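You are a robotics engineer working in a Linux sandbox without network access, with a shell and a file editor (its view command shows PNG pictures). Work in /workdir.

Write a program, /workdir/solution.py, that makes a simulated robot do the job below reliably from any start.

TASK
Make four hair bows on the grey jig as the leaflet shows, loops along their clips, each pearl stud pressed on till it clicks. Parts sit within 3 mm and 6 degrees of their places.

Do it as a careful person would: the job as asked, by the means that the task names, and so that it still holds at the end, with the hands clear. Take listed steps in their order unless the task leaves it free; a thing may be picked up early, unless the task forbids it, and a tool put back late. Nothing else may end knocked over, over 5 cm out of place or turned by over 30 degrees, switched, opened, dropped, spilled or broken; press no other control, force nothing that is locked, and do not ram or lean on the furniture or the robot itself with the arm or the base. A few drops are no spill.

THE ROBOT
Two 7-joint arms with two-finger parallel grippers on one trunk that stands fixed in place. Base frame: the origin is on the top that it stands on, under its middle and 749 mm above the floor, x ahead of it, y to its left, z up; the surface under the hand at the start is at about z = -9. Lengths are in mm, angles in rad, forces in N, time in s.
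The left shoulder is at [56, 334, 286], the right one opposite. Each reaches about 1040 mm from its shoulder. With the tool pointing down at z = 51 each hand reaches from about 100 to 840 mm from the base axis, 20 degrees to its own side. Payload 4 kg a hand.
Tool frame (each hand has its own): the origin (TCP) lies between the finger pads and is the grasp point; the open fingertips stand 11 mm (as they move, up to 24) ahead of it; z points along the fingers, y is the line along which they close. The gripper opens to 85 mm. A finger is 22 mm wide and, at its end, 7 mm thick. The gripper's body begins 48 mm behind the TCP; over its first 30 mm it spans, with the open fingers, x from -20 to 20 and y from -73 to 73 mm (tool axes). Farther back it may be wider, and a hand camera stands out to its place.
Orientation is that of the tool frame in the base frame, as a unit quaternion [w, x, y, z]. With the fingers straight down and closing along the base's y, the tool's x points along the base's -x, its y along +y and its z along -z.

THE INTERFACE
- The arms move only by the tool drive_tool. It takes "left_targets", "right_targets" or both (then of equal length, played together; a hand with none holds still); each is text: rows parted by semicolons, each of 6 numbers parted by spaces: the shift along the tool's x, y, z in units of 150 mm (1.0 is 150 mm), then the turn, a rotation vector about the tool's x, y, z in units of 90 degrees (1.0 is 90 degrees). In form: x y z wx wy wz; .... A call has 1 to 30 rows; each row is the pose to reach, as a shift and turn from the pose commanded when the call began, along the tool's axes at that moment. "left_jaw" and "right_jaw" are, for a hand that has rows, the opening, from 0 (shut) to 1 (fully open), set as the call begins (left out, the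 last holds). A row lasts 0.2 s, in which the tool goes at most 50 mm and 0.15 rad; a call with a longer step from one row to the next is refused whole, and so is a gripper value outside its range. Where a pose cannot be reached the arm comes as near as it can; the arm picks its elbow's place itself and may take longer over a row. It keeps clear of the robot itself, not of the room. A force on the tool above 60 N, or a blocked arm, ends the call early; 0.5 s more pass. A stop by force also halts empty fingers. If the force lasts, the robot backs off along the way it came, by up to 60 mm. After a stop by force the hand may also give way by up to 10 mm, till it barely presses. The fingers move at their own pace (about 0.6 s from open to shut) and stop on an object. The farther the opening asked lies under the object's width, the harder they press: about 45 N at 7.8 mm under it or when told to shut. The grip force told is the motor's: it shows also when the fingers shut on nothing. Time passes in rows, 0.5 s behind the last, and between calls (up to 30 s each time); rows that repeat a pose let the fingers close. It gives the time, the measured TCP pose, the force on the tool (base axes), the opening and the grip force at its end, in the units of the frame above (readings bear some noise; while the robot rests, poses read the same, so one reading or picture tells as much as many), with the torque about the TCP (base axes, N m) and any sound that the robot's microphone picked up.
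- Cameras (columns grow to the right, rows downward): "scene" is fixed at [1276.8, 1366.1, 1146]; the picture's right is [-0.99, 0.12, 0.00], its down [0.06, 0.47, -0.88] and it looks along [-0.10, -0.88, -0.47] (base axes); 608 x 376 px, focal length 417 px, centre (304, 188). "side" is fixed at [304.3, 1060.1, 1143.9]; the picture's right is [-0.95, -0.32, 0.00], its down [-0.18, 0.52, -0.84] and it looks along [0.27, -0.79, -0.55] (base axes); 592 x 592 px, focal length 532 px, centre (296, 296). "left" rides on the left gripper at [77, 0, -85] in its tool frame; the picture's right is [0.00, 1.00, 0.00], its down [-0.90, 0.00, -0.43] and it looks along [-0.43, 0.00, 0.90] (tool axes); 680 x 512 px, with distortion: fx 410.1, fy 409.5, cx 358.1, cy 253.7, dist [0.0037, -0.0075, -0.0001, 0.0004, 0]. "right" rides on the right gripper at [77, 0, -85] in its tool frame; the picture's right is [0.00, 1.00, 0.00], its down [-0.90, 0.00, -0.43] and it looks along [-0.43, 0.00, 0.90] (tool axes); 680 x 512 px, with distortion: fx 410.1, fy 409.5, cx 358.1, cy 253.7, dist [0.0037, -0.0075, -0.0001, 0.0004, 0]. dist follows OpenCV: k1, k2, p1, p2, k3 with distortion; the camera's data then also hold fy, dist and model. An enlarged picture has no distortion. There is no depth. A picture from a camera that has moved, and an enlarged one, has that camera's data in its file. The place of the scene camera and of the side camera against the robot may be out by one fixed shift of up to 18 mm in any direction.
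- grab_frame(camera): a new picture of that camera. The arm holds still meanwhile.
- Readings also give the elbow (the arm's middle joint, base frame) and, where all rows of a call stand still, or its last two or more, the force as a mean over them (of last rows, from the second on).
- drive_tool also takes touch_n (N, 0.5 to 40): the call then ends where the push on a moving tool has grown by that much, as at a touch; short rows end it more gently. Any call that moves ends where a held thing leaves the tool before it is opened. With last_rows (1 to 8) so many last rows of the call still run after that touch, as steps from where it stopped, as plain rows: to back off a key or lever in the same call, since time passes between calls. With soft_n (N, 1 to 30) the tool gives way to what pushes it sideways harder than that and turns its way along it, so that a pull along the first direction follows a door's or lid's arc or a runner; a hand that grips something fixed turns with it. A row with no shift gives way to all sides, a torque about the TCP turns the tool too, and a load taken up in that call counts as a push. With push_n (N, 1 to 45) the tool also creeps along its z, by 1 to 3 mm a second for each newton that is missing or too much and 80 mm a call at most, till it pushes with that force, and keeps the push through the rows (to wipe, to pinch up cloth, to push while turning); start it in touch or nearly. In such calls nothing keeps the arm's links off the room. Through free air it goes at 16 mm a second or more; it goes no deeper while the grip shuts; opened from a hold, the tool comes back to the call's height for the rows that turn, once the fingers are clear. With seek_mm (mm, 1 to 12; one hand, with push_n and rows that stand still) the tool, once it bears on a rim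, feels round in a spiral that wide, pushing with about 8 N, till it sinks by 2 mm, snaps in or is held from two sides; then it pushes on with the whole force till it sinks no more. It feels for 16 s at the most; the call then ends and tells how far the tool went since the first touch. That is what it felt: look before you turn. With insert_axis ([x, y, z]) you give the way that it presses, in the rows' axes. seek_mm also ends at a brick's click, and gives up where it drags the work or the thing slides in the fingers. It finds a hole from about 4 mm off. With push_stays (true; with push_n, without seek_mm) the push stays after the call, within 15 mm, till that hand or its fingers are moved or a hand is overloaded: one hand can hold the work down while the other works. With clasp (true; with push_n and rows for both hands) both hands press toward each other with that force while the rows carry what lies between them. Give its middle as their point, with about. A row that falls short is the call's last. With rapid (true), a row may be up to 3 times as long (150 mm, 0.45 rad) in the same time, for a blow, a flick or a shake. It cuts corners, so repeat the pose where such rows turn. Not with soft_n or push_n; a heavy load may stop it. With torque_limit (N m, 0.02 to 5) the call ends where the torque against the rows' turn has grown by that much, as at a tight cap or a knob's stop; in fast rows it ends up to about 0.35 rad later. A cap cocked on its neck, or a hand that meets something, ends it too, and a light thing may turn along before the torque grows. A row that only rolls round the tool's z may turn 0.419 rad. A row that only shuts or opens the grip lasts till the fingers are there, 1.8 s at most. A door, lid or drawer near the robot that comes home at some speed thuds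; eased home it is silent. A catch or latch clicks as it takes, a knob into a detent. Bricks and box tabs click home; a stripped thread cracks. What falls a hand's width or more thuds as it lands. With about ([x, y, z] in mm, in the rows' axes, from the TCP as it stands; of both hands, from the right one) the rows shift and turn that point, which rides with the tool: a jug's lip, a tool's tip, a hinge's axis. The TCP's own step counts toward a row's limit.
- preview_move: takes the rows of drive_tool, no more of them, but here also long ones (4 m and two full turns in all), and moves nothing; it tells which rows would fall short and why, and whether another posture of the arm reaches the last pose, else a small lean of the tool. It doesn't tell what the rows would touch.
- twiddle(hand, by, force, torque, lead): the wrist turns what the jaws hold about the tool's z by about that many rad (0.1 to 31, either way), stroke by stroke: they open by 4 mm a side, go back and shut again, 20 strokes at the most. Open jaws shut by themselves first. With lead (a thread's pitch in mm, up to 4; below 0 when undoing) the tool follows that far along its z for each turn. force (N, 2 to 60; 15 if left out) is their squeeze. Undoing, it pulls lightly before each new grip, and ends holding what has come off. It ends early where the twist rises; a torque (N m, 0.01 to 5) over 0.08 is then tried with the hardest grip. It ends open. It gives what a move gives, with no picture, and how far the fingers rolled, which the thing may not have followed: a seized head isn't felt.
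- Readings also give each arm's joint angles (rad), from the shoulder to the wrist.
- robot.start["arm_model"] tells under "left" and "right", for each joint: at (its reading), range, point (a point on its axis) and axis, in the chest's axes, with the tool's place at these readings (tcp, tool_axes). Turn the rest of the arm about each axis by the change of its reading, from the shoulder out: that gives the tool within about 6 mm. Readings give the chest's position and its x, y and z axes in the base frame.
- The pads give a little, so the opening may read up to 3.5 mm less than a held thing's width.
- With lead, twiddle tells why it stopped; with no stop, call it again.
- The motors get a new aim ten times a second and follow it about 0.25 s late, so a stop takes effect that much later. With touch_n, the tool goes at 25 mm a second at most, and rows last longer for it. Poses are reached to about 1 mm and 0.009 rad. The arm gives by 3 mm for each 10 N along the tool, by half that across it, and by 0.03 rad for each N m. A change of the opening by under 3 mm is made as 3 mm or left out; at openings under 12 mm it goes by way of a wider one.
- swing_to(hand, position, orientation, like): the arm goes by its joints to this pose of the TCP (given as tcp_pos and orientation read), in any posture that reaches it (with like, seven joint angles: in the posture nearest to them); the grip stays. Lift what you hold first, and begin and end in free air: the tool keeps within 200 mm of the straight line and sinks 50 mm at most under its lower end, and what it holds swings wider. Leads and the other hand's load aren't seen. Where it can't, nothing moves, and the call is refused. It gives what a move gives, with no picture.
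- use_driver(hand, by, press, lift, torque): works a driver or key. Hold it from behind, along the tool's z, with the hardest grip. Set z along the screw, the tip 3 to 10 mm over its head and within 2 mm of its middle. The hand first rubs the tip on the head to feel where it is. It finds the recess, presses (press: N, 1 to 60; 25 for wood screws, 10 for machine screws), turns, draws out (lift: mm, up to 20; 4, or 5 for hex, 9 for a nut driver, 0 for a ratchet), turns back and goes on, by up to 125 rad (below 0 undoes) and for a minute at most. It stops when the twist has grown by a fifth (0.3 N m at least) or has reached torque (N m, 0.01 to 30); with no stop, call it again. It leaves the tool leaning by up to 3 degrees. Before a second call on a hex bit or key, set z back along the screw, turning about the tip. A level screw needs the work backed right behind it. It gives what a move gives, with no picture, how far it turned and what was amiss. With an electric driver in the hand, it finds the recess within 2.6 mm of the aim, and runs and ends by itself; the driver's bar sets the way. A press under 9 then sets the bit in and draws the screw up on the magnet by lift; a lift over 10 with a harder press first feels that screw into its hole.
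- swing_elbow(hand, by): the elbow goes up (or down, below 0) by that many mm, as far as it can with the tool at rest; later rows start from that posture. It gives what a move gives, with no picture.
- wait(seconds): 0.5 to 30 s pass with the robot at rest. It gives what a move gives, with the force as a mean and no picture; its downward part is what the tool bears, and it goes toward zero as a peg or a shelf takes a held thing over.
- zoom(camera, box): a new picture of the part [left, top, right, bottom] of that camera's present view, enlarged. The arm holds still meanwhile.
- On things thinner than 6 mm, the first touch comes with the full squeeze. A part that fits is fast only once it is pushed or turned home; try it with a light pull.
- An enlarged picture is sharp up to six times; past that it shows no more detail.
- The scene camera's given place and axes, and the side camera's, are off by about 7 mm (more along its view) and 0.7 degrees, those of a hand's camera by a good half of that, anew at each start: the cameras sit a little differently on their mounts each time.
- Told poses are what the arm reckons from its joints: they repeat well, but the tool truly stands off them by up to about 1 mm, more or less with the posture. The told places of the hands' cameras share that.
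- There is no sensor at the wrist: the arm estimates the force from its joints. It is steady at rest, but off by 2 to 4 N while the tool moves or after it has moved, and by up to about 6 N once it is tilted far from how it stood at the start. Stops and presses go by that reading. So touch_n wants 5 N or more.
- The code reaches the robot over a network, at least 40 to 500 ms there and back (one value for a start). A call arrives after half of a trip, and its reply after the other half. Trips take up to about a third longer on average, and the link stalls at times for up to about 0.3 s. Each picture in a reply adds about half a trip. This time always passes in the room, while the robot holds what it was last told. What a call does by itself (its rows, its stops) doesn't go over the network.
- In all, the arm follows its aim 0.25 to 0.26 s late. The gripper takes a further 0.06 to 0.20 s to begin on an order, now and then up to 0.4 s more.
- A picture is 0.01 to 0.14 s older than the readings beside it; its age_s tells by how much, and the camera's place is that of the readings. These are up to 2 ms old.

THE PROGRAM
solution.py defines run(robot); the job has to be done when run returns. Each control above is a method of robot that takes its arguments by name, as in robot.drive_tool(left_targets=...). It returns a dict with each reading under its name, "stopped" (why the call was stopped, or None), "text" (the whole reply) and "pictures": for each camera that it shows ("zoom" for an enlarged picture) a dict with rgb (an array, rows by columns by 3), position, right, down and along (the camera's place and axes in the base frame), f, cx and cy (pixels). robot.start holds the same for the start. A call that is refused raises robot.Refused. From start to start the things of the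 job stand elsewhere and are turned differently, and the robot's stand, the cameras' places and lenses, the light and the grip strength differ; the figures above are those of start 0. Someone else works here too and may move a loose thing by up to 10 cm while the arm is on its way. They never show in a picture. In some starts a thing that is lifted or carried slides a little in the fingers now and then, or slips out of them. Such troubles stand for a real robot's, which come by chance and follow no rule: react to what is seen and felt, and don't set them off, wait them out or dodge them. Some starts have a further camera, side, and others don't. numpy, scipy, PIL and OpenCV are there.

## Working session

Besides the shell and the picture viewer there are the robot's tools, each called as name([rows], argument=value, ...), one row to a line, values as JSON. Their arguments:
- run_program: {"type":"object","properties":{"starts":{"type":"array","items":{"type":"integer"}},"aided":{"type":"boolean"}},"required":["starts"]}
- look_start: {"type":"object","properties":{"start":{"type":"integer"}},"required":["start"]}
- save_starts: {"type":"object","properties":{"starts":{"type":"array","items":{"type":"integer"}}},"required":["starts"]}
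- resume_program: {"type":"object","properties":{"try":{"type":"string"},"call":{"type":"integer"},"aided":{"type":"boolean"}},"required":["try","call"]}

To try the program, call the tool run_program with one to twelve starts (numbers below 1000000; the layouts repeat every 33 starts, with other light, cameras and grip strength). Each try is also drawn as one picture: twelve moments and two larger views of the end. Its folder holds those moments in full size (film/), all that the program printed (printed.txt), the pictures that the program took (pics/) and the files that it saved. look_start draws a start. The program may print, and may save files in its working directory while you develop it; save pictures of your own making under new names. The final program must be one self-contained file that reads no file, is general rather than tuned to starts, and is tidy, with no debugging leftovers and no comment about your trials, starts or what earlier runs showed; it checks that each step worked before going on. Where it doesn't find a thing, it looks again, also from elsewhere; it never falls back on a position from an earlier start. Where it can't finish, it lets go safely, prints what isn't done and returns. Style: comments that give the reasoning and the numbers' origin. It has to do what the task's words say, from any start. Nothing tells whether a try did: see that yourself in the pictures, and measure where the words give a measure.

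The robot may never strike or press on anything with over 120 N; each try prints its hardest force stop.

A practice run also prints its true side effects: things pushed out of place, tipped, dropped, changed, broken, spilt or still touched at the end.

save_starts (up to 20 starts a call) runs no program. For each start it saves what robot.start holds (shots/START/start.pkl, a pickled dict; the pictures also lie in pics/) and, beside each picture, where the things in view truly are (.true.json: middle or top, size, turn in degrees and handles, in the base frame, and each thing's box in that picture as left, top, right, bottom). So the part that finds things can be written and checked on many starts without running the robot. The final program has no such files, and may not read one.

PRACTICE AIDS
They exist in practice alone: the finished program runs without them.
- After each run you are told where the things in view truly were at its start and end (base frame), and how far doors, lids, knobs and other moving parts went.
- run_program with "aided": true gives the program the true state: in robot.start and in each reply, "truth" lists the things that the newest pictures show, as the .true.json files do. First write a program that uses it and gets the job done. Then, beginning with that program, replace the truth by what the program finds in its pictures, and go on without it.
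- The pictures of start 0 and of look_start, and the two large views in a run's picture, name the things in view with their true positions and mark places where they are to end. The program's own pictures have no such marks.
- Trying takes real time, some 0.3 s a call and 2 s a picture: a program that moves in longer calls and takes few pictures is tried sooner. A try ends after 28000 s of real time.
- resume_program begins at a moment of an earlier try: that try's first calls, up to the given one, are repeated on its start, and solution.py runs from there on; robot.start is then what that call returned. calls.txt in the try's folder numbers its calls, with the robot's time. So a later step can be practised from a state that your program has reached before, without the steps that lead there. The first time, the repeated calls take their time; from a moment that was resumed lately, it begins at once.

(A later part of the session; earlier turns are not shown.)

```bash
cd /workdir && cp solution.py old/final_d.py && sed -n 1,520p solution.py
```

```text
"""Makes four hair bows on the jig, in the order of the leaflet.

Every thing on the bench has a small solid model. Its edges are fitted to
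enlarged pictures of the hand cameras, which are first calibrated on the jig.
Each part is measured where it lies, again in the fingers, and once more on the
jig. Lengths are in mm, angles in rad, and a pose is a 4 x 4 matrix.
"""
import contextlib
import itertools
import re
from dataclasses import dataclass, replace
from functools import cached_property

import cv2
import numpy as np
from scipy.optimize import linear_sum_assignment
from scipy.spatial import ConvexHull
from scipy.spatial.distance import cdist
from scipy.spatial.transform import Rotation

# ----------------------------------------------------------------------------
# Geometry
# ----------------------------------------------------------------------------

DEG = np.pi / 180
UP = np.array([0.0, 0.0, 1.0])


class Trouble(Exception):
    """A step did not work. The text says what was seen or felt."""


def frame(shift=(0, 0, 0), turn=(0, 0, 0)):
    """The pose with this origin and this rotation vector."""
    pose = np.eye(4)
    pose[:3, :3] = cv2.Rodrigues(np.array(turn, float))[0]
    pose[:3, 3] = shift
    return pose


def inverse(pose):
    return np.linalg.inv(pose)


def apply(pose, points):
    return np.asarray(points, float) @ pose[:3, :3].T + pose[:3, 3]


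def origin(pose):
    return pose[:3, 3]


def turn_of(pose):
    return Rotation.from_matrix(pose[:3, :3]).as_rotvec()


def moved(pose, shift=(0, 0, 0), turn=(0, 0, 0)):
    """The pose shifted, and turned about its own origin, in the base's axes."""
    result = frame(turn=turn) @ pose
    result[:3, 3] = origin(pose) + shift
    return result


def difference(goal, pose):
    """The shift and the turn (six numbers) with which moved() takes pose to goal."""
    return np.r_[origin(goal) - origin(pose), turn_of(goal[:3, :3] @ pose[:3, :3].T)]


def is_near(pose, other):
    """Whether a point 30 mm from the origin is within about 12 mm in both poses."""
    return length(difference(pose, other) * (1, 1, 1, 30, 30, 30)) < 12


def line_to(goal, pose, stride):
    """Poses on the straight way to goal, at most stride and 0.1 rad apart."""
    way = difference(goal, pose)
    count = int(max(length(way[:3]) / stride, length(way[3:]) / 0.1)) + 1
    return [moved(pose, way[:3] * k / count, way[3:] * k / count) for k in range(1, count + 1)]


def length(vectors):
    return np.linalg.norm(vectors, axis=-1)


def unit(vectors):
    return vectors / np.maximum(length(vectors), 1e-9)[..., None]


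def wrap(angle, period=2 * np.pi):
    return (angle + period / 2) % period - period / 2


def bearing(vector):
    return np.arctan2(vector[1], vector[0])


def towards(angle):
    return np.array([np.cos(angle), np.sin(angle), 0.0])


def turn_between(a, b):
    """The shortest turn that takes the direction a to the direction b."""
    axis = np.cross(a, b)
    return unit(axis) * np.arctan2(length(axis), a @ b)


def tilt_of(pose):
    return np.arccos(np.clip(pose[2, 2], -1, 1))


def tool_pose(place, heading, lean=(0, 0, 0)):
    """The fingers point down and the camera looks along heading; then the tool leans."""
    down = frame(turn=heading * UP) @ np.diag([-1.0, 1.0, -1.0, 1.0])
    return moved(down, place, lean)


def heading_and_lean(tool):
    lean = turn_between(-UP, tool[:3, 2])
    return bearing(-moved(tool, turn=-lean)[:3, 0]), lean


# ----------------------------------------------------------------------------
# Solid models
# ----------------------------------------------------------------------------

def oblong(x, y, z):
    return np.array([(x, y, z), (-x, y, z), (-x, -y, z), (x, -y, z)], float)


def block(x, y, bottom, top):
    return np.r_[oblong(x, y, bottom), oblong(x, y, top)]


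def ring(radius, z, count=40):
    angles = np.arange(count) * 2 * np.pi / count
    return np.c_[radius * np.cos(angles), radius * np.sin(angles), np.full(count, z)]


def lathe(*profile, count=40):
    """The corners of a round solid, from (radius, height) pairs."""
    return np.concatenate([ring(radius, z, count) for radius, z in profile])


def faces_of(solid):
    """The planes (n, d) round a convex solid: n . x + d is below zero inside."""
    return np.unique(ConvexHull(solid).equations.round(5), axis=0)


def within(points, faces, depth=0.0):
    return (points @ faces[:, :-1].T + faces[:, -1] < -depth).all(axis=1)


def surface_of(solid, spacing):
    """Points all over a convex solid, about spacing apart."""
    points = [solid]
    for a, b, c in solid[ConvexHull(solid).simplices]:
        u, v = np.meshgrid(*(np.linspace(0, 1, int(2 * length(end - a) / spacing) + 2) for end in (b, c)))
        points.append((a + u[..., None] * (b - a) + v[..., None] * (c - a))[u + v <= 1])
    points = np.concatenate(points)
    return points[np.unique(np.floor(points / [spacing, spacing, 1.0]), axis=0, return_index=True)[1]]


def hidden(points, eye, solids, skin=0.0):
    """Which points have one of the convex solids, less its skin, between them and the eye."""
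    result = np.zeros(len(points), bool)
    for faces in solids:
        start = points @ faces[:, :3].T + faces[:, 3] + skin
        rate = faces[:, :3] @ eye + faces[:, 3] + skin - start
        crossing = -start / np.where(rate == 0, 1e-9, rate)
        enters = np.where(rate < 0, crossing, 0).max(axis=1, initial=0)
        leaves = np.where(rate >= 0, crossing, 1).min(axis=1, initial=1)
        result |= enters < leaves
    return result


class Shape:
    """Convex solids and outlines drawn on them, with points spaced along all their edges.

    An outline shows from the side where it runs anticlockwise. vague tells for each
    solid and outline how far its edges may seem to lie from where they are.
    """

    def __init__(self, solids, outlines=(), spacing=1.0, vague=0.0):
        self.recipe = solids, outlines, spacing, vague
        self.corners = np.concatenate(solids)
        self.middle = (self.corners.min(axis=0) + self.corners.max(axis=0)) / 2
        self.radius = length(self.corners - self.middle).max()
        self.cores = np.array([solid.mean(axis=0) for solid in solids])
        self.surface = np.concatenate([surface_of(solid, 2 * spacing) for solid in solids])
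        self.solids = [faces_of(solid) for solid in solids]
        lines = []
        for piece, solid in enumerate(solids):
            hull = ConvexHull(solid)
            for face, k in itertools.product(range(len(hull.simplices)), range(3)):
                other = hull.neighbors[face, k]
                normals = hull.equations[[face, other], :3]
                if face < other and normals[0] @ normals[1] < 0.9999:
                    ends = solid[np.delete(hull.simplices[face], k)]
                    # Facets that meet at under 25 degrees stand for a round surface.
                    lines.append((*ends, normals, normals[0] @ normals[1] < 0.9, piece))
        for piece, outline in enumerate(outlines, len(solids)):
            normal = unit(np.cross(outline[1] - outline[0], outline[2] - outline[1]))
            for a, b in zip(outline, np.roll(outline, 1, axis=0)):
                lines.append((a, b, np.array([normal, normal]), True, piece))
        samples = []
        for a, b, *rest in lines:
            count = max(1, round(length(b - a) / spacing))
            step = (b - a) / count
            samples += [(a + (k + 0.5) * step, step, *rest) for k in range(count)]
        self.points, self.steps, self.normals, self.sharp, self.piece = map(np.array, zip(*samples))
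        self.vague = np.broadcast_to(vague, len(solids) + len(outlines))[self.piece]

    def narrowed(self, share):
        """The same shape, squashed to a share of its size along y."""
        solids, outlines, *rest = self.recipe
        return Shape(*([piece * (1, share, 1) for piece in pieces] for pieces in (solids, outlines)), *rest)

    def seen_from(self, eye):
        """The numbers of the points that show as an edge from eye (in the shape's axes)."""
        facing = np.einsum("nij,nj->ni", self.normals, eye - self.points) > 0
        shown = np.flatnonzero((facing[:, 0] != facing[:, 1]) | (self.sharp & facing[:, 0]))
        return shown[~hidden(self.points[shown], eye, self.solids, skin=0.1)]

    def solids_at(self, pose):
        back = inverse(pose)
        return [faces @ back for faces in self.solids]


# ----------------------------------------------------------------------------
# The things of the job. Sizes are measured from enlarged pictures of them.
# ----------------------------------------------------------------------------

SIDES = np.array([(1, 1, 0), (1, -1, 0), (-1, -1, 0), (-1, 1, 0)])
NESTS = SIDES * [58, 38, 0]            # from the middle of the jig's upper face
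DOTS = SIDES * [109, 38, 0] + UP / 2   # the coloured dot beside each nest
JIG_HEIGHT = 16.0
NEST_HEIGHT = 5.0
BOARD_FLOOR = 8.0
POST_HEIGHT = 41.0
SHEET = frame(5.3 * UP, (60 * DEG, 0, 0))   # the leaflet's sheet on its stand
DRAWING = SHEET @ frame((126.1, 63.8, 0)) @ np.diag([0.572, 0.572, 1, 1])  # its view from above


def jig_shape():
    """A plate with four nests. Each has four walls with a chamfer on the inside."""
    section = [(0, 0), (0, 3.5), (1.4, NEST_HEIGHT), (4.1, NEST_HEIGHT), (4.1, 0)]
    side = np.array([(x, 7.5 + out, z) for x in (-25.55, 25.55) for out, z in section])
    end = np.array([(25.55 + out, y, z) for y in (-11.6, 11.6) for out, z in section])
    walls = [wall * [s, s, 1] + nest for nest in NESTS for wall in (side, end) for s in (1, -1)]
    return Shape([block(119.6, 79.7, 0.5 - JIG_HEIGHT, -0.5), *walls],
                 [ring(6, 0, 24) + dot for dot in DOTS], spacing=2.5)


def board_shape():
    rims = [apply(frame(turn=k * 90 * DEG * UP), block(125, 2.5, 0, 12) + (0, 122.5, 0)) for k in range(4)]
    return Shape([block(123, 123, 1, BOARD_FLOOR), *rims], spacing=2.5, vague=0.9)


def leaflet_shape():
    """The sheet, and all the room behind it that its struts and foot take."""
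    sheet = apply(SHEET, oblong(210, 150, 0) + (0, 150, 0))
    return Shape([np.r_[sheet, block(210, 1, 0, 5) + (0, 192, 0)]], spacing=5.0)


def print_shape():
    """The leaflet's pictures of the jig. They stand out even where the sheet is as pale as the bench."""
    slanted = np.array([(-69, -19.1, 0), (47.4, -42.8, 0), (69, 19.1, 0), (-47.4, 42.8, 0)])
    panels = ((1, -24.6, 68.7), (0.66, -150.6, 187), (0.66, 151.4, 184.4), (0.66, -150.6, 53.7))
    return Shape([apply(DRAWING, block(120, 80, -0.3, 0))],
                 [apply(SHEET, scale * slanted + (x, y, 0)) for scale, x, y in panels], spacing=2.5)


def post_solid():
    return lathe((2.25, 12), (2.25, 39.5), (2.08, 40), (1.15, POST_HEIGHT), count=24)


def clip_shape():
    """The steel body mirrors the room in its rounded edges, so they are vague. The post is not."""
    slot = apply(frame((0, -6.7, 5.6), (90 * DEG, 0, 0)), oblong(18, 2.35, 0))
    return Shape([post_solid(), block(24.6, 6.7, 0.8, 12.5)], [slot, slot * [-1, -1, 1]],
                 vague=(0, 0.9, 0.9, 0.9))


def loop_shape(end, half_width, half_height):
    """A hub with a hole, and two wings that widen towards their round ends."""
    angles = np.linspace(0.1, 1.47, 8)
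    x = np.r_[np.linspace(5, end - 5.2, 6, endpoint=False), end - 5.2 + 5.2 * np.sin(angles)]
    inward = (end - x) / (end - 5)
    y = half_width - (half_width - 6) * inward ** 1.7
    z = (half_height - (half_height - 4.7) * inward ** 3) * np.r_[np.ones(6), np.cos(angles)]
    wing = np.concatenate([np.c_[x, a * y, 5.1 + b * z] for a in (1, -1) for b in (1, -1)])
    return Shape([lathe((7.5, 0), (7.5, 10.4)), wing, wing * [-1, 1, 1]], [ring(2.75, 10.4, 24)],
                 vague=(0, 0.5, 0.5, 0))


def stud_shape():
    angles = np.arange(0, 81, 10) * DEG
    pearl = lathe(*zip(6.55 * np.cos(angles), 9.8 + 6.55 * np.sin(angles)), count=32)
    return Shape([lathe((8, 0), (8, 9.6), (6.5, 10.6)), pearl])


@dataclass(eq=False)
class Kind:
    """A sort of thing. The z axis of a part is the post's, and its origin is at its bottom."""
    name: str
    shape: Shape
    period: float = np.pi   # the turn about z after which it looks the same; 0 if it is round
    width: float = 0.0      # between the pads as they meet the post, the loop's waist or the stud's cup
    squeeze: float = 0.0    # how much narrower the opening has to be to hold it with 20 N or more
    grip: tuple = ()        # the fingertips stay over the first height and pinch at the second
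    seat: float = 0.0       # its height over the nest's floor in a finished bow
    tumbles: tuple = ()     # turns about x, in degrees, that leave it lying on another face


@dataclass(eq=False)
class Thing:
    kind: Kind
    pose: np.ndarray
    colour: np.ndarray = None
    mounted: bool = False
    tries: int = 0

    @property
    def middle(self):
        return apply(self.pose, self.kind.shape.middle)

    @property
    def corners(self):
        return apply(self.pose, self.kind.shape.corners)

    @property
    def foot(self):
        """The point under its middle, as low as its lowest corner."""
        return np.r_[self.middle[:2], self.corners[:, 2].min()]

    @property
    def solids(self):
        return self.kind.shape.solids_at(self.pose)

    def overlaps(self, other):
        cores = apply(self.pose, self.kind.shape.cores)
        return (length(self.middle - other.middle) < 13
                or any(within(cores, faces).any() for faces in other.solids))


POST = Shape([post_solid()], spacing=0.5)
JIG = Kind("jig", jig_shape())
BOARD = Kind("board", board_shape(), np.pi / 2)
LEAFLET = Kind("leaflet", leaflet_shape(), 2 * np.pi)
PRINT = Kind("print", print_shape(), 2 * np.pi)
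# An arm's upright base, 46 mm in radius, with the clearance that the robot keeps from it.
COLUMN = Kind("column", Shape([lathe((54, 0), (54, 380), count=16)], spacing=5.0))
CLIP = Kind("clip", clip_shape(), width=4.5, squeeze=3.5, grip=(16, 31), tumbles=(90,))
LARGE = Kind("large loop", loop_shape(40.7, 18.25, 5.4),
             width=18.3, squeeze=9.3, grip=(1.8, 8.6), seat=12.7, tumbles=(90,))
SMALL = Kind("small loop", loop_shape(27.6, 12.6, 5.0),
             width=17.2, squeeze=8.2, grip=(1.8, 8.6), seat=23.1, tumbles=(90,))
STUD = Kind("stud", stud_shape(), 0, width=16, squeeze=5, grip=(1.8, 8.6), seat=33.5, tumbles=(90, 120))
LOOPS = (LARGE, SMALL)
STEPS = (CLIP, LARGE, SMALL, STUD)   # steps 2 to 5 of the leaflet


def turns_of(kind, pose, step):
    """The pose turned about the vertical, so finely that no edge moves by more than step."""
    period = kind.period if tilt_of(pose) < 0.5 else 2 * np.pi
    count = int(period * kind.shape.radius / step) + 1
    return [moved(pose, turn=UP * period * k / count) for k in range(count)]


def likes_of(kind, pose):
    """The poses in which an upright part looks the same."""
    return [pose @ frame(turn=turn * UP) for turn in np.arange(0, 6.28, kind.period or 30 * DEG)]


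def rests_of(kind, point):
    """The poses in which a part can lie on a flat top at the point."""
    poses = [frame(turn=(angle * DEG, 0, 0)) for angle in kind.tumbles]
    return [frame(point)] + [moved(pose, point - UP * apply(pose, kind.shape.corners)[:, 2].min())
                             for pose in poses]


# ----------------------------------------------------------------------------
# Seeing
# ----------------------------------------------------------------------------

def camera_pose(picture):
    axes = np.c_[picture["right"], picture["down"], picture["along"]]
    return frame(picture["position"], turn_of(axes))


def gradient_products(image):
    """xx, xy and yy of the gradient (grey levels a pixel), as a mean over the colours."""
    gx = cv2.Scharr(image, cv2.CV_32F, 1, 0, scale=1 / 32)
    gy = cv2.Scharr(image, cv2.CV_32F, 0, 1, scale=1 / 32)
    return np.dstack([(a * b).mean(axis=2) for a, b in ((gx, gx), (gx, gy), (gy, gy))])


def steepness(products, nx, ny):
    """The gradient along (nx, ny). One that points over 30 degrees off counts as none."""
    xx, xy, yy = np.moveaxis(products, -1, 0)
    along = xx * nx * nx + 2 * xy * nx * ny + yy * ny * ny
    return np.sqrt(np.maximum(along - 3 * (xx + yy - along), 0))


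def sample(image, pixels):
    return cv2.remap(image, pixels.astype(np.float32), None, cv2.INTER_LINEAR,
                     borderMode=cv2.BORDER_REPLICATE)


@dataclass
class Edges:
    """Edge points of a model, and where a picture shows them."""
    index: np.ndarray    # their numbers in the shape
    points: np.ndarray   # their places
    across: np.ndarray   # directions square to the edge and to the line of sight
    offset: np.ndarray   # how far along these the picture's edge lies
    clarity: np.ndarray  # from 0 (no edge) to 1
    span: np.ndarray     # the length of edge that a point stands for, as seen
    width: np.ndarray    # how far off its edge was expected

    @property
    def weight(self):
        """For least squares. An edge much farther off than expected is some other thing's."""
        return np.sqrt(self.clarity * self.span) / self.width / (1 + (self.offset / (0.6 * self.width)) ** 2)

    def rates(self, centre):
        """How the points move across as they are shifted, and turned about centre."""
        return np.c_[self.across, np.cross(self.points - centre, self.across)]


class View:
    """An enlarged picture of a hand camera."""

    def __init__(self, picture, correction, cover):
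        self.rgb = np.asarray(picture["rgb"])
        self.told = camera_pose(picture)
        self.correction = correction  # the arm's own array, so a later calibration counts too
        self.cover = cover            # solids known to be in the way: the fingers and their load
        self.unexplained = np.ones(self.rgb.shape[:2], np.float32)
        self.focal = picture["f"]
        self.centre = np.array([picture["cx"], picture["cy"]]) - 0.5  # told from a pixel's corner

    @property
    def pose(self):
        return self.told @ self.correction

    @property
    def eye(self):
        return origin(self.pose)

    @cached_property
    def products(self):
        return gradient_products(cv2.GaussianBlur(self.rgb.astype(np.float32), (0, 0), 1.0))

    @cached_property
    def grain(self):
        """The gradient that noise makes; most of any picture is plain surface."""
        return 0.1 + float(np.percentile(self.products[::4, ::4, ::2].sum(axis=2), 35)) ** 0.5

    def project(self, points):
        local = apply(inverse(self.pose), points)
        return self.centre + self.focal * local[..., :2] / np.maximum(local[..., 2:], 1)

    def shows(self, points):
        pixels = self.project(points)
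        inside = ((pixels > 3) & (pixels < np.array(self.rgb.shape[1::-1]) - 4)).all(axis=-1)
        return inside & ~hidden(points, self.eye, self.cover)

    def pixel_size(self, point):
        return (point - self.eye) @ self.pose[:3, 2] / self.focal

    def colour(self, points):
        return np.median(sample(self.rgb, self.project(points)[None])[0], axis=0)

    def visible(self, shape, pose):
        index = shape.seen_from(apply(inverse(pose), self.eye))
        return index[self.shows(apply(pose, shape.points[index]))]

    def match(self, shape, pose, index, width):
        """Looks to both sides of each edge point for a clear edge within about width."""
        points = apply(pose, shape.points[index])
        across = np.cross(shape.steps[index] @ pose[:3, :3].T, unit(points - self.eye))
        span, across = length(across), unit(across)
        pixel = self.pixel_size(points.mean(axis=0))
        width = np.maximum(max(width, pixel), shape.vague[index])
        step = 0.7 * pixel
        count = int(2.5 * width.max() / step) + 3
        offsets = np.arange(-count, count + 1) * step
        pixels = self.project(points[:, None] + offsets[:, None] * across[:, None])
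        normal = unit(pixels[:, -1] - pixels[:, 0])
        profile = steepness(sample(self.products, pixels), normal[:, :1], normal[:, 1:])
        before, here, after = profile[:, :-2], profile[:, 1:-1], profile[:, 2:]
        peaks = np.where((here > before) & (here >= after), np.maximum(here - 2 * self.grain, 0), 0)
        best = np.argmax(np.sqrt(peaks) * np.exp(-0.5 * (offsets[1:-1] / width[:, None]) ** 2), axis=1)
        before, here, after, peak = (a[np.arange(len(best)), best] for a in (before, here, after, peaks))
        between = 0.5 * (after - before) / np.maximum(2 * here - before - after, 1e-6)
        offset = offsets[1:-1][best] + step * np.clip(between, -0.5, 0.5)
        return Edges(index, points, across, offset, np.tanh(peak / (4 * self.grain)), span, width)

    def explain(self, thing):
        """Keeps the edges of a known thing, and the leaflet's print, out of later searches."""
        shape = thing.kind.shape
        if thing.kind is LEAFLET:
            pixels = self.project(thing.corners).clip(-9999, 9999)
            cv2.fillConvexPoly(self.unexplained, cv2.convexHull(pixels.astype(np.int32)), 0)
        index = self.visible(shape, thing.pose)
        ends = shape.points[index, None] + shape.steps[index, None] * [[-0.5], [0.5]]
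        lines = self.project(apply(thing.pose, ends)).round().astype(np.int32)
        if len(lines):
            cv2.polylines(self.unexplained, list(lines), False, 0, 3)

    def edge_maps(self, cell):
        """For each of eight directions, where an edge is within about cell / 2 pixels.

        Gives the maps and their scale. Soft shadows drop out with the mean nearby, and
        print and other clutter by their edges in the crossing direction.
        """
        scale = min(1.0, 3 / cell)
        image, unexplained = (cv2.resize(full, None, fx=scale, fy=scale, interpolation=cv2.INTER_AREA)
                              for full in (self.rgb.astype(np.float32), self.unexplained))
```

```bash
cd /workdir && sed -n 520,1005p solution.py
```

```text
                              for full in (self.rgb.astype(np.float32), self.unexplained))
        products = gradient_products(cv2.GaussianBlur(image, (0, 0), 0.7))
        maps = []
        for angle in np.arange(8) * np.pi / 8:
            steep = steepness(products, float(np.cos(angle)), float(np.sin(angle)))
            sharp = np.maximum(steep - cv2.blur(steep, (9, 9)) - 2 * self.grain, 0)
            maps.append(cv2.dilate(np.tanh(sharp / 4) * unexplained, np.ones((int(cell * scale) | 1,) * 2)))
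        return [cv2.blur(maps[k] - 0.4 * maps[k - 4], (3, 3)) for k in range(8)], scale

    def search(self, shape, poses, reach, step):
        """Shifts each pose all over its level, up to reach.

        Yields (score, pose) for the places where the picture has the shape's edges, the best first.
        """
        maps, scale = self.edge_maps(step / self.pixel_size(origin(poses[0])))
        count = int(reach / step)
        camera = np.c_[np.eye(3, 2) * self.focal * scale, np.r_[(self.centre + 0.5) * scale - 0.5, 1]]
        camera = camera @ inverse(self.pose)[:3]
        strides = np.eye(3, 2) * step
        scores = np.zeros((len(poses), 2 * count + 1, 2 * count + 1), np.float32)
        for score, pose in zip(scores, poses):
            index = shape.seen_from(apply(inverse(pose), self.eye))
            points = apply(pose, shape.points[index])
            runs = self.project(points + shape.steps[index] @ pose[:3, :3].T) - self.project(points)
            ways = np.round(bearing(runs.T) * 8 / np.pi + 4).astype(int) % 8
            # 64 points stand for the shape; its rarer directions get more than their share.
            along = np.cumsum(length(runs) / np.sqrt(1 + np.bincount(ways, length(runs))[ways]))
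            for k in np.searchsorted(along, np.linspace(0, along[-1], 64, endpoint=False)):
                # A point that moves in a plane crosses the picture by a homography.
                warp = camera @ np.r_[np.c_[strides, points[k] - count * strides.sum(axis=1)], [UP]]
                score += cv2.warpPerspective(maps[ways[k]], warp, score.shape, flags=cv2.WARP_INVERSE_MAP)
        best, which = scores.max(axis=0) / 64, scores.argmax(axis=0)
        while best.max() > 0:
            _, score, _, (i, j) = cv2.minMaxLoc(best)
            yield score, moved(poses[which[j, i]], strides @ (i - count, j - count))
            cv2.circle(best, (i, j), 5, 0, -1)


def matches(shape, pose, views, width):
    for view in views:
        index = view.visible(shape, pose)
        if len(index):
            yield view, view.match(shape, pose, index, width)


def least_squares(equations, expected, spread, axes=None):
    """Solves weighted (rates, offsets, weights) together with what is known beforehand."""
    prior = np.diag(1 / np.array(spread, float))
    if axes is not None:
        prior = prior @ np.kron(np.eye(2), axes.T)
    rows = [prior] + [rates * weight[:, None] for rates, _, weight in equations]
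    sides = [prior @ expected] + [offset * weight for _, offset, weight in equations]
    return np.linalg.lstsq(np.concatenate(rows), np.concatenate(sides), rcond=None)[0]


def fit(shape, guess, views, spread, width, axes=None):
    """The pose near guess at which the shape's edges lie on those of the pictures.

    spread tells how far the guess may be off in its three shifts and turns (in the given
    axes, or the base's). Edges are sought within width at first, and then ever closer.
    """
    pose = guess
    for near in np.geomspace(width, 0.25, 10):
        equations = [(edges.rates(origin(pose)), edges.offset, edges.weight / 2)
                     for _, edges in matches(shape, pose, views, near)]
        change = least_squares(equations, difference(guess, pose), spread, axes)
        pose = moved(pose, change[:3], change[3:])
    return pose


def agreement(shape, pose, views, piece=None):
    """The share of the shape's visible edges that the pictures bear out.

    A telling piece, such as the clip's post, can be made to count as much as the whole.
    """
    found, total = np.zeros(2), np.zeros(2)
    for _, edges in matches(shape, pose, views, 0.5):
        spans = np.array([edges.span, edges.span * (piece is None or shape.piece[edges.index] == piece)])
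        found += spans @ (edges.clarity * np.exp(-(edges.offset / edges.width) ** 2))
        total += spans.sum(axis=1)
    return np.sqrt(np.prod(found / np.maximum(total, 8.0)))   # less edge than this, in mm, proves little


def best_fit(shape, guesses, views, spread, width, axes=None, piece=None):
    """Fits from several guesses, as an edge may be taken for its neighbour. Gives (agreement, pose)."""
    poses = [fit(shape, guess, views, spread, width, axes) for guess in guesses]
    return max(((agreement(shape, pose, views, piece), pose) for pose in poses),
               key=lambda entry: entry[0], default=(0.0, None))


def triangulate(shape, poses, views, rises, reach):
    """Seeks a part round the poses in the first view. The other view tells which rise it has."""
    guesses = []
    for _, pose in itertools.islice(views[0].search(shape, poses, reach, 1), 3):
        ray = apply(pose, shape.middle) - views[0].eye
        guesses += [moved(pose, ray * rise / ray[2]) for rise in rises]
    # The little that would show of a part sunk in a bow fits the ribbon's weave anywhere.
    guesses = [guess for guess in guesses if views[0].shows(apply(guess, shape.surface[::13])).mean() > 0.4]
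    guesses.sort(key=lambda guess: -agreement(shape, guess, views, piece=0))
    return best_fit(shape, poses[:1] + guesses[:5], views, (4, 4, 4, 0.05, 0.05, 0.1), 1.5, piece=0)


def locate(part, views, rises):
    """(agreement, pose) of a part that lies about as thought, on another face, or aslant."""
    kind, shape = part.kind, part.kind.shape
    score, pose = triangulate(shape, [part.pose], views, rises, 12)
    for tipped in (False, True):
        if score > 0.68:
            break
        if tipped:
            others = [moved(pose, turn=np.radians([a, b, 0]))
                      for a, b in itertools.product(range(-48, 49, 8), repeat=2) if np.hypot(a, b) <= 50]
        else:
            others = [other for rest in rests_of(kind, part.foot) for other in turns_of(kind, rest, 2.5)]
        others = [moved(other, (part.middle - apply(other, shape.middle)) * (1, 1, 0)) for other in others]
        found = triangulate(shape, others, views, rises, 22)
        if found[0] > score + 0.08:   # among so many poses, one always fits a little better
            score, pose = found
    return score, pose


def calibrate(jig, views, correction):
    """Fits the camera's seat on its mount and its focal length (into correction), and the jig.

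    The arm errs a little too, so each view has an error of its own. At first that takes up
    all by which the view misses the jig; the fit then moves what is common to the camera.
    """
    guess, told = jig.pose, [view.told for view in views]
    errors = np.zeros(7)
    for view in views:
        guesses = [pose for _, pose in itertools.islice(view.search(JIG.shape, [guess], 21, 3), 3)]
        _, seen = best_fit(JIG.shape, [guess, *guesses], [view], (9, 9, 9, 0.01, 0.01, 0.03), 5)
        errors = np.r_[errors, difference(guess @ inverse(seen) @ view.told, view.told)]
    # The jig lies flat. The camera is said to be off by some 4 mm and 0.4 degrees.
    spread = np.r_[9, 9, 9, 0.002, 0.002, 0.1, 4, 4, 4, [0.01] * 4, ([0.4] * 3 + [0.0008] * 3) * len(views)]
    for near in np.geomspace(2, 0.25, 12):
        equations = []
        for view, pose, error in zip(views, told, errors[7:].reshape(-1, 2, 3)):
            view.told = moved(pose, *error)
        for view, edges in matches(JIG.shape, jig.pose, views, near):
            points, across = apply(inverse(view.pose), edges.points), edges.across @ view.pose[:3, :3]
            common = np.c_[across, np.cross(points, across), across[:, 2] * points[:, 2]]
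            own = np.kron(np.eye(len(views))[views.index(view)], edges.rates(view.eye))
            equations.append((np.c_[edges.rates(origin(jig.pose)), -common, -own],
                              edges.offset, edges.weight * near))
        change = least_squares(equations, np.r_[difference(guess, jig.pose), -errors], spread)
        jig.pose = moved(jig.pose, change[:3], change[3:6])
        errors += change[6:]
        correction[:] = frame(errors[:3], errors[3:6]) @ np.diag([1, 1, 1 + errors[6], 1])


# ----------------------------------------------------------------------------
# The arm
# ----------------------------------------------------------------------------

OPEN = 85.0
PAD = 11.0   # half a finger's width


def fingertip(opening):
    """How far the tips stand ahead of the TCP: the fingers swing on links of 57 mm."""
    return 24.3 - 57.15 + np.sqrt(57.15 ** 2 - (opening / 2 - 5) ** 2)


def finger_boxes(opening):
    """Opposite corners of one finger's pad, bracket and knuckle, in the tool's axes."""
    y, z = opening / 2, fingertip(opening)
    return np.array([[(-PAD, y, z - 38), (PAD, y + 7.5, z)],
                     [(-7, y + 7, z - 40), (7, y + 13.5, z - 6)],
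                     [(-19, y, z - 75), (19, y + 33, z - 39)]])


def hand_boxes(opening, margin):
    """Boxes round the hand, with margin beside the fingers and a larger one round the rest."""
    fingers = finger_boxes(opening) + [[(-margin, 0, 0), (margin, margin, 0)]]
    fingers[:, 0, 1] = -fingers[:, 1, 1]
    wide = 64 + opening / 8
    rest = np.array([[(-20, -wide, -100), (20, wide, fingertip(opening) - 62)],   # links
                     [(-45, -45, -310), (45, 45, -95)],                           # wrist
                     [(-55, -20, -128), (99, 20, -85)],                           # plug and camera
                     [(35, -46, -170), (80, 46, -138)]])                          # the arm's own camera
    return np.r_[fingers, rest + np.array([[[-1], [1]]]) * (3 + 2 * margin)]


def box_corners(box):
    return np.array(list(itertools.product(*box.T)))


class Arm:
    """One arm with its hand and camera."""

    def __init__(self, robot, side):
        self.robot, self.side = robot, side
        self.clicks = 0
        self.note(robot.start)
        self.jaw = self.opening
        model = robot.start["arm_model"][side]
        joints = np.r_[model["point"], [model["tcp"]]] + robot.start["chest position"]
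        self.shoulder = np.r_[joints[0, :2], joints[1, 2]]
        self.links = length(np.diff(joints[1::2], axis=0))   # upper arm, forearm, hand
        self.mirror = np.sign(model["axis"][0][2])           # the arms' rolls count opposite ways
        self.limits = np.array(model["range"], float)
        self.limits[[3, 5], 0] = 0.25, 0.1   # a straight elbow or wrist steers badly
        self.limits[4] = -2.2, 2.2           # rolled farther, the wrist would have to flip over on the way
        picture = robot.start["pictures"][side]
        self.mount = inverse(self.pose) @ camera_pose(picture)
        self.focal, self.centre = picture["f"], np.array([picture["cx"], picture["cy"]])
        self.size = np.array(np.shape(picture["rgb"])[1::-1])
        self.correction = np.eye(4)

    def note(self, reply, aim=None):
        """Takes the readings, and keeps track of the commanded pose from which rows count.

        That pose isn't told, and the joints follow it in steps of about 1 mm at the tool.
        So it is reckoned from the rows, and drawn only gently towards the readings.
        """
        turn = Rotation.from_quat(np.roll(reply[self.side + "_orientation"], -1))
        self.pose = self.aim = frame(reply[self.side + "_tcp_pos"], turn.as_rotvec())
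        if aim is not None and not reply["stopped"] and "out of reach" not in reply["text"]:
            off = difference(self.pose, aim)
            if length(off[:3]) < 4:
                self.aim = moved(aim, off[:3] / 5, off[3:] / 5)
        self.joints = np.array(reply[self.side + "_joint angles"])
        self.opening = reply[self.side + "_opening"]
        self.force = np.array(reply[self.side + "_force"])
        self.clicks += len(re.findall(r"^heard.*(snap|click)", reply["text"], re.MULTILINE))

    def posture(self, tool):
        """The joint angles for a pose with the elbow straight up, and the places of the joints."""
        upper, fore, hand = self.links
        wrist = origin(tool) - hand * tool[:3, 2]
        out = wrist - self.shoulder
        bend = np.arccos(np.clip((out @ out - upper ** 2 - fore ** 2) / (2 * upper * fore), -1, 1))
        dip = np.arccos(unit(out)[2]) - np.arctan2(fore * np.sin(bend), upper + fore * np.cos(bend))
        forearm = Rotation.from_euler("ZY", [bearing(out), dip + bend]).as_matrix()
        roll, pitch, twist = Rotation.from_matrix(forearm.T @ tool[:3, :3]).as_euler("ZYZ")
        angles = np.array([bearing(out), dip, 0, bend, -roll, pitch, wrap(np.pi - twist)])
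        angles[::2] *= self.mirror
        elbow = self.shoulder + upper * (np.sin(dip) * towards(bearing(out)) + np.cos(dip) * UP)
        return angles, np.array([self.shoulder, elbow, wrist])

    def rows(self, poses):
        rows, last = [], np.zeros(3)
        for step in inverse(self.aim) @ np.array(poses):
            turn = turn_of(step)
            if length(turn - last) > np.pi:   # past half a turn, it has to count on
                turn -= 2 * np.pi * unit(turn)
            last = turn
            rows.append(" ".join(f"{n:.5f}" for n in np.r_[origin(step) / 150, turn / (90 * DEG)]))
        return {self.side + "_targets": "; ".join(rows)}

    def can_follow(self, poses):
        """Asks the robot, which also knows where it would meet itself."""
        picked = poses[::-(len(poses) // 30 + 1)][::-1]
        return "fall short" not in self.robot.preview_move(**self.rows(picked))["text"]

    def follow(self, poses, **options):
        """Drives through the poses, a row each. Gives why it stopped early, or None."""
        for first in range(0, len(poses), 20):   # so no call turns by half a turn
            batch = poses[first:first + 20]
            reply = self.robot.drive_tool(**self.rows(batch), **options)
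            self.note(reply, batch[-1])
            if reply["stopped"]:
                return reply["stopped"]
        return None

    def swing(self, tool):
        """Goes to the pose by the joints, and ends with the elbow straight up."""
        quaternion = np.roll(Rotation.from_matrix(tool[:3, :3]).as_quat(), 1)
        self.note(self.robot.swing_to(hand=self.side, position=origin(tool).tolist(),
                                      orientation=quaternion.tolist(), like=self.posture(tool)[0].tolist()))

    def nudge(self, poses, **options):
        """A small move in which things may touch the fingers and leave them again."""
        stopped = self.follow(poses, **options)
        if stopped and "left the tool" not in stopped:
            raise Trouble(stopped)

    def set_jaw(self, opening):
        """Four still rows outlast the fingers' delay (up to 0.6 s) and their stroke."""
        if abs(opening - self.jaw) > 0.5:
            self.jaw = opening
            self.nudge([self.aim] * 4, **{self.side + "_jaw": float(np.clip(opening / OPEN, 0, 1))})

    def holds_something(self):
        return self.opening > self.jaw + 1.2

    def feel(self, goal):
        """Goes straight and slowly to the goal, or to a touch of 7 N, clear of the reading's drift.

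        A drift or a graze may stop it too, so it goes on for as long as it gets any farther.
        """
        for _ in range(5):
            before = origin(self.pose)
            stopped = self.follow(line_to(goal, self.aim, 3), touch_n=7)
            if stopped and "left the tool" in stopped:
                raise Trouble(stopped)
            if not stopped or length(origin(self.pose) - before) < 1:
                break
        return length(origin(goal) - origin(self.pose))

    def picture(self, point, radius):
        """An enlarged picture of all within radius of the point."""
        local = apply(inverse(self.pose @ self.mount @ self.correction), point)
        scale = self.focal / max(local[2], 1)
        half = np.clip(radius * scale, self.size[1] / 12, self.size / 2)   # sharp up to six times
        middle = np.clip(self.centre + scale * local[:2], half, self.size - half)
        box = np.r_[middle - half, middle + half].round().astype(int).tolist()
        picture = self.robot.zoom(camera=self.side, box=box)["pictures"]["zoom"]
        self.pose = camera_pose(picture) @ inverse(self.mount)
        fingers = [faces_of(apply(self.pose, box_corners(box) * [1, side, 1]))
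                   for box in finger_boxes(self.opening) + [[[-0.7], [0.7]]] for side in (1, -1)]
        return View(picture, self.correction, fingers)


# ----------------------------------------------------------------------------
# Moving among the things
# ----------------------------------------------------------------------------

FLYING_HEIGHT = 78.0   # over the table: 12 mm more than a finished bow on the jig
SIGHT = unit(np.array([0, -0.2, 1]))   # above the picture's middle, where no finger is in the way


class Pilot:
    """Takes the hand from place to place, clear of all things that are known."""

    def __init__(self, arm):
        self.arm = arm
        self.things = []
        self.table = -9.0   # as the task tells it, till the jig is measured
        self.load = None    # the part in the fingers, with its pose in the tool's frame
        self.home = None    # over the jig, where the hand has room to turn and the wrist is mid range
        self.barred = []    # poses to which no way was found

    def obstacles(self, but=()):
        return np.concatenate([np.empty((0, 3))] + [apply(thing.pose, thing.kind.shape.surface)
                                                    for thing in self.things if thing not in but])

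    def boxes(self, margin):
        boxes = hand_boxes(max(self.arm.opening, self.arm.jaw), margin)
        if self.load:
            corners, beside = self.load.corners, (margin, margin, 0)
            boxes = np.r_[boxes, [[corners.min(axis=0) - beside, corners.max(axis=0) + beside]]]
        return boxes

    def lowest(self, tool):
        points = [box_corners(box) for box in hand_boxes(self.arm.opening, 0)]
        if self.load:
            points.append(self.load.corners)
        return apply(tool, np.concatenate(points))[:, 2].min()

    def lifted(self, tool, height=FLYING_HEIGHT):
        return moved(tool, UP * max(0, self.table + height - self.lowest(tool)))

    def allows(self, tool, boxes, obstacles, ease):
        """Whether the joints stay ease from their limits, and arm and hand touch nothing."""
        angles, joints = self.arm.posture(tool)
        if (angles < self.arm.limits[:, 0] + ease).any() or (angles > self.arm.limits[:, 1] - ease).any():
            return False
        links = np.linspace(joints[:-1], joints[1:], 12).reshape(-1, 3)
        tall = obstacles[obstacles[:, 2] > links[:, 2].min() - 65]
        if (cdist(links, tall) < 65).any():   # the links are about 46 mm in radius
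            return False
        back = inverse(tool)[:3]
        local, low, high = back[:, :3] @ obstacles.T + back[:, 3:], boxes[:, 0, :, None], boxes[:, 1, :, None]
        local = local[:, ((local > low.min(axis=0)) & (local < high.max(axis=0))).all(axis=0)]
        return not ((local > low) & (local < high)).all(axis=1).any()

    def flights(self, goal):
        """Ways to the goal at flying height: the straight one, then curved ones and high ones."""
        start = self.arm.aim
        (heading, lean), (last_heading, last_lean) = heading_and_lean(start), heading_and_lean(goal)
        shift, short = origin(goal) - origin(start), wrap(last_heading - heading)
        aside = towards(bearing(shift) + 90 * DEG)
        for bulge in [k * aside for k in (0, 70, -70, 150, -150)] + [k * UP for k in (120, 280)]:
            for turn in (short, short - np.copysign(2 * np.pi, short)):
                # A row may go 50 mm and 0.15 rad.
                count = int(max((length(shift) + np.pi * length(bulge)) / 40,
                                (abs(turn) + length(last_lean - lean)) / 0.13)) + 1
                yield [self.lifted(tool_pose(origin(start) + f * shift + np.sin(np.pi * f) * bulge,
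                                             heading + f * turn, lean + f * (last_lean - lean)))
                       for f in np.arange(1, count + 1) / count]

    def fly(self, goal, margin=3):
        """Rises and goes to the goal, or over it at flying height. False if there is no way."""
        arm, goal = self.arm, self.lifted(goal)
        obstacles = self.obstacles()
        if not self.allows(goal, self.boxes(margin), obstacles, 0.15):
            return False
        self.rise()
        roomy = self.allows(arm.aim, self.boxes(margin), obstacles, 0)   # it may start in a tight spot
        boxes = self.boxes(margin if roomy else 0)
        for flight in self.flights(goal):
            if not all(self.allows(tool, boxes, obstacles, 0.05) for tool in flight):
                continue
            steps = abs(np.diff([arm.posture(tool)[0] for tool in [arm.aim] + flight], axis=0))
            if steps.max() > 1:   # a joint would have to pass the end of its range
                continue
            if arm.can_follow(flight) or (self.square(0.15) and arm.can_follow(flight)):
                # The joints stray as the wrist's two rolls work, so the flight is made in legs.
                legs = np.cumsum(steps[:, 4] + steps[:, 6] / 4) // 0.6
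                for leg in np.unique(legs):
                    self.drive([flight[k] for k in np.flatnonzero(legs == leg)])
                    self.square(0.5)
                return True
        return False

    def square(self, limit):
        """The arm picks its own posture. It is set back if a joint strays from the plan by the limit."""
        arm, tool = self.arm, self.arm.aim
        stray = abs(arm.joints - arm.posture(tool)[0]).max()
        if stray < limit:
            return False
        self.glide(self.lifted(tool, FLYING_HEIGHT + min(25 * stray ** 2, 50)))   # a swing may sag 50 mm
        with contextlib.suppress(arm.robot.Refused):
            arm.swing(arm.aim)
        if abs(arm.joints[2]) > 1.1:   # any farther, and the upper arm comes down as low as the leaflet
            self.take_off()
            raise Trouble("the elbow has swung too far aside")
        self.glide(tool)
        return True

    def take_off(self):
        """Goes higher than the leaflet, and there sets the hand upright with the joints mid range."""
        arm = self.arm
        arm.follow(line_to(moved(arm.aim, UP * max(0, 400 - arm.aim[2, 3])), arm.aim, 25))
        out = origin(arm.pose) - arm.shoulder
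        place = arm.shoulder * (1, 1, 0) + 470 * towards(bearing(out)) + 400 * UP
        arm.swing(tool_pose(place, bearing(-out)))

    def hover(self, tool):
        """Comes over the pose at flying height: by a roomy way, by a tight one, or from the home pose."""
        def arrives():
            return self.fly(tool) or self.fly(tool, margin=0)

        if arrives() or (self.fly(self.home, margin=0) and arrives()):
            if self.arm.can_follow([tool]):
                return True
        self.barred.append(tool)
        return False

    def glide(self, goal):
        """A straight move through free air."""
        if not np.allclose(goal, self.arm.aim, atol=0.002):
            self.drive(line_to(goal, self.arm.aim, 25))

    def rise(self):
        """Goes straight up to flying height."""
        if self.lowest(self.arm.aim) < self.table + FLYING_HEIGHT - 2:
            self.glide(self.lifted(self.arm.aim))

    def drive(self, poses):
        """The last row comes twice, so that the arm is at rest for a picture."""
        stopped = self.arm.follow(poses + poses[-1:])
        if stopped or length(origin(poses[-1]) - origin(self.arm.pose)) > 12:
            raise Trouble(stopped or "the arm fell short")

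    def twist(self, tool):
        """About how far the last joint is from the middle of its range."""
        return wrap(bearing(tool[:, 1]) - bearing(self.arm.shoulder - origin(tool)) - 90 * DEG)

    def gazing(self, point, direction, turn=0.0):
        """How the hand is turned to see the point along a direction.

        With no turn the camera faces the shoulder, which has the last joint mid range.
        """
        heading = bearing(self.arm.shoulder - point) + turn
        sight = (tool_pose(point, heading) @ self.arm.mount)[:3, :3] @ SIGHT
        return tool_pose(point, heading, turn_between(sight, unit(direction)))

    def look(self, point, tool, distance, radius, aside=0.0):
        """A picture of the point, with the hand turned as nearly like tool as it can be."""
        heading, lean = heading_and_lean(tool)
        outward = towards(bearing(point - self.arm.shoulder) - 90 * DEG)
        spot = apply(self.arm.mount, SIGHT * distance) - (0, aside, 0)
        changes = itertools.product((0, 25, -25, 50, -50, 90, -90, 180),
                                    (0, 7, 14, 21, 28, 36, -7, -14, -21))
        for turn, more in sorted(changes, key=lambda change: abs(change[0]) + 3 * abs(change[1])):
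            tool = tool_pose(point, heading + turn * DEG, lean + more * DEG * outward) @ frame(-spot)
            if self.fly(tool):
                return self.arm.picture(point, radius)
        raise Trouble(f"the camera can't be brought to look at {point.round()}")


# ----------------------------------------------------------------------------
# Finding the things
```

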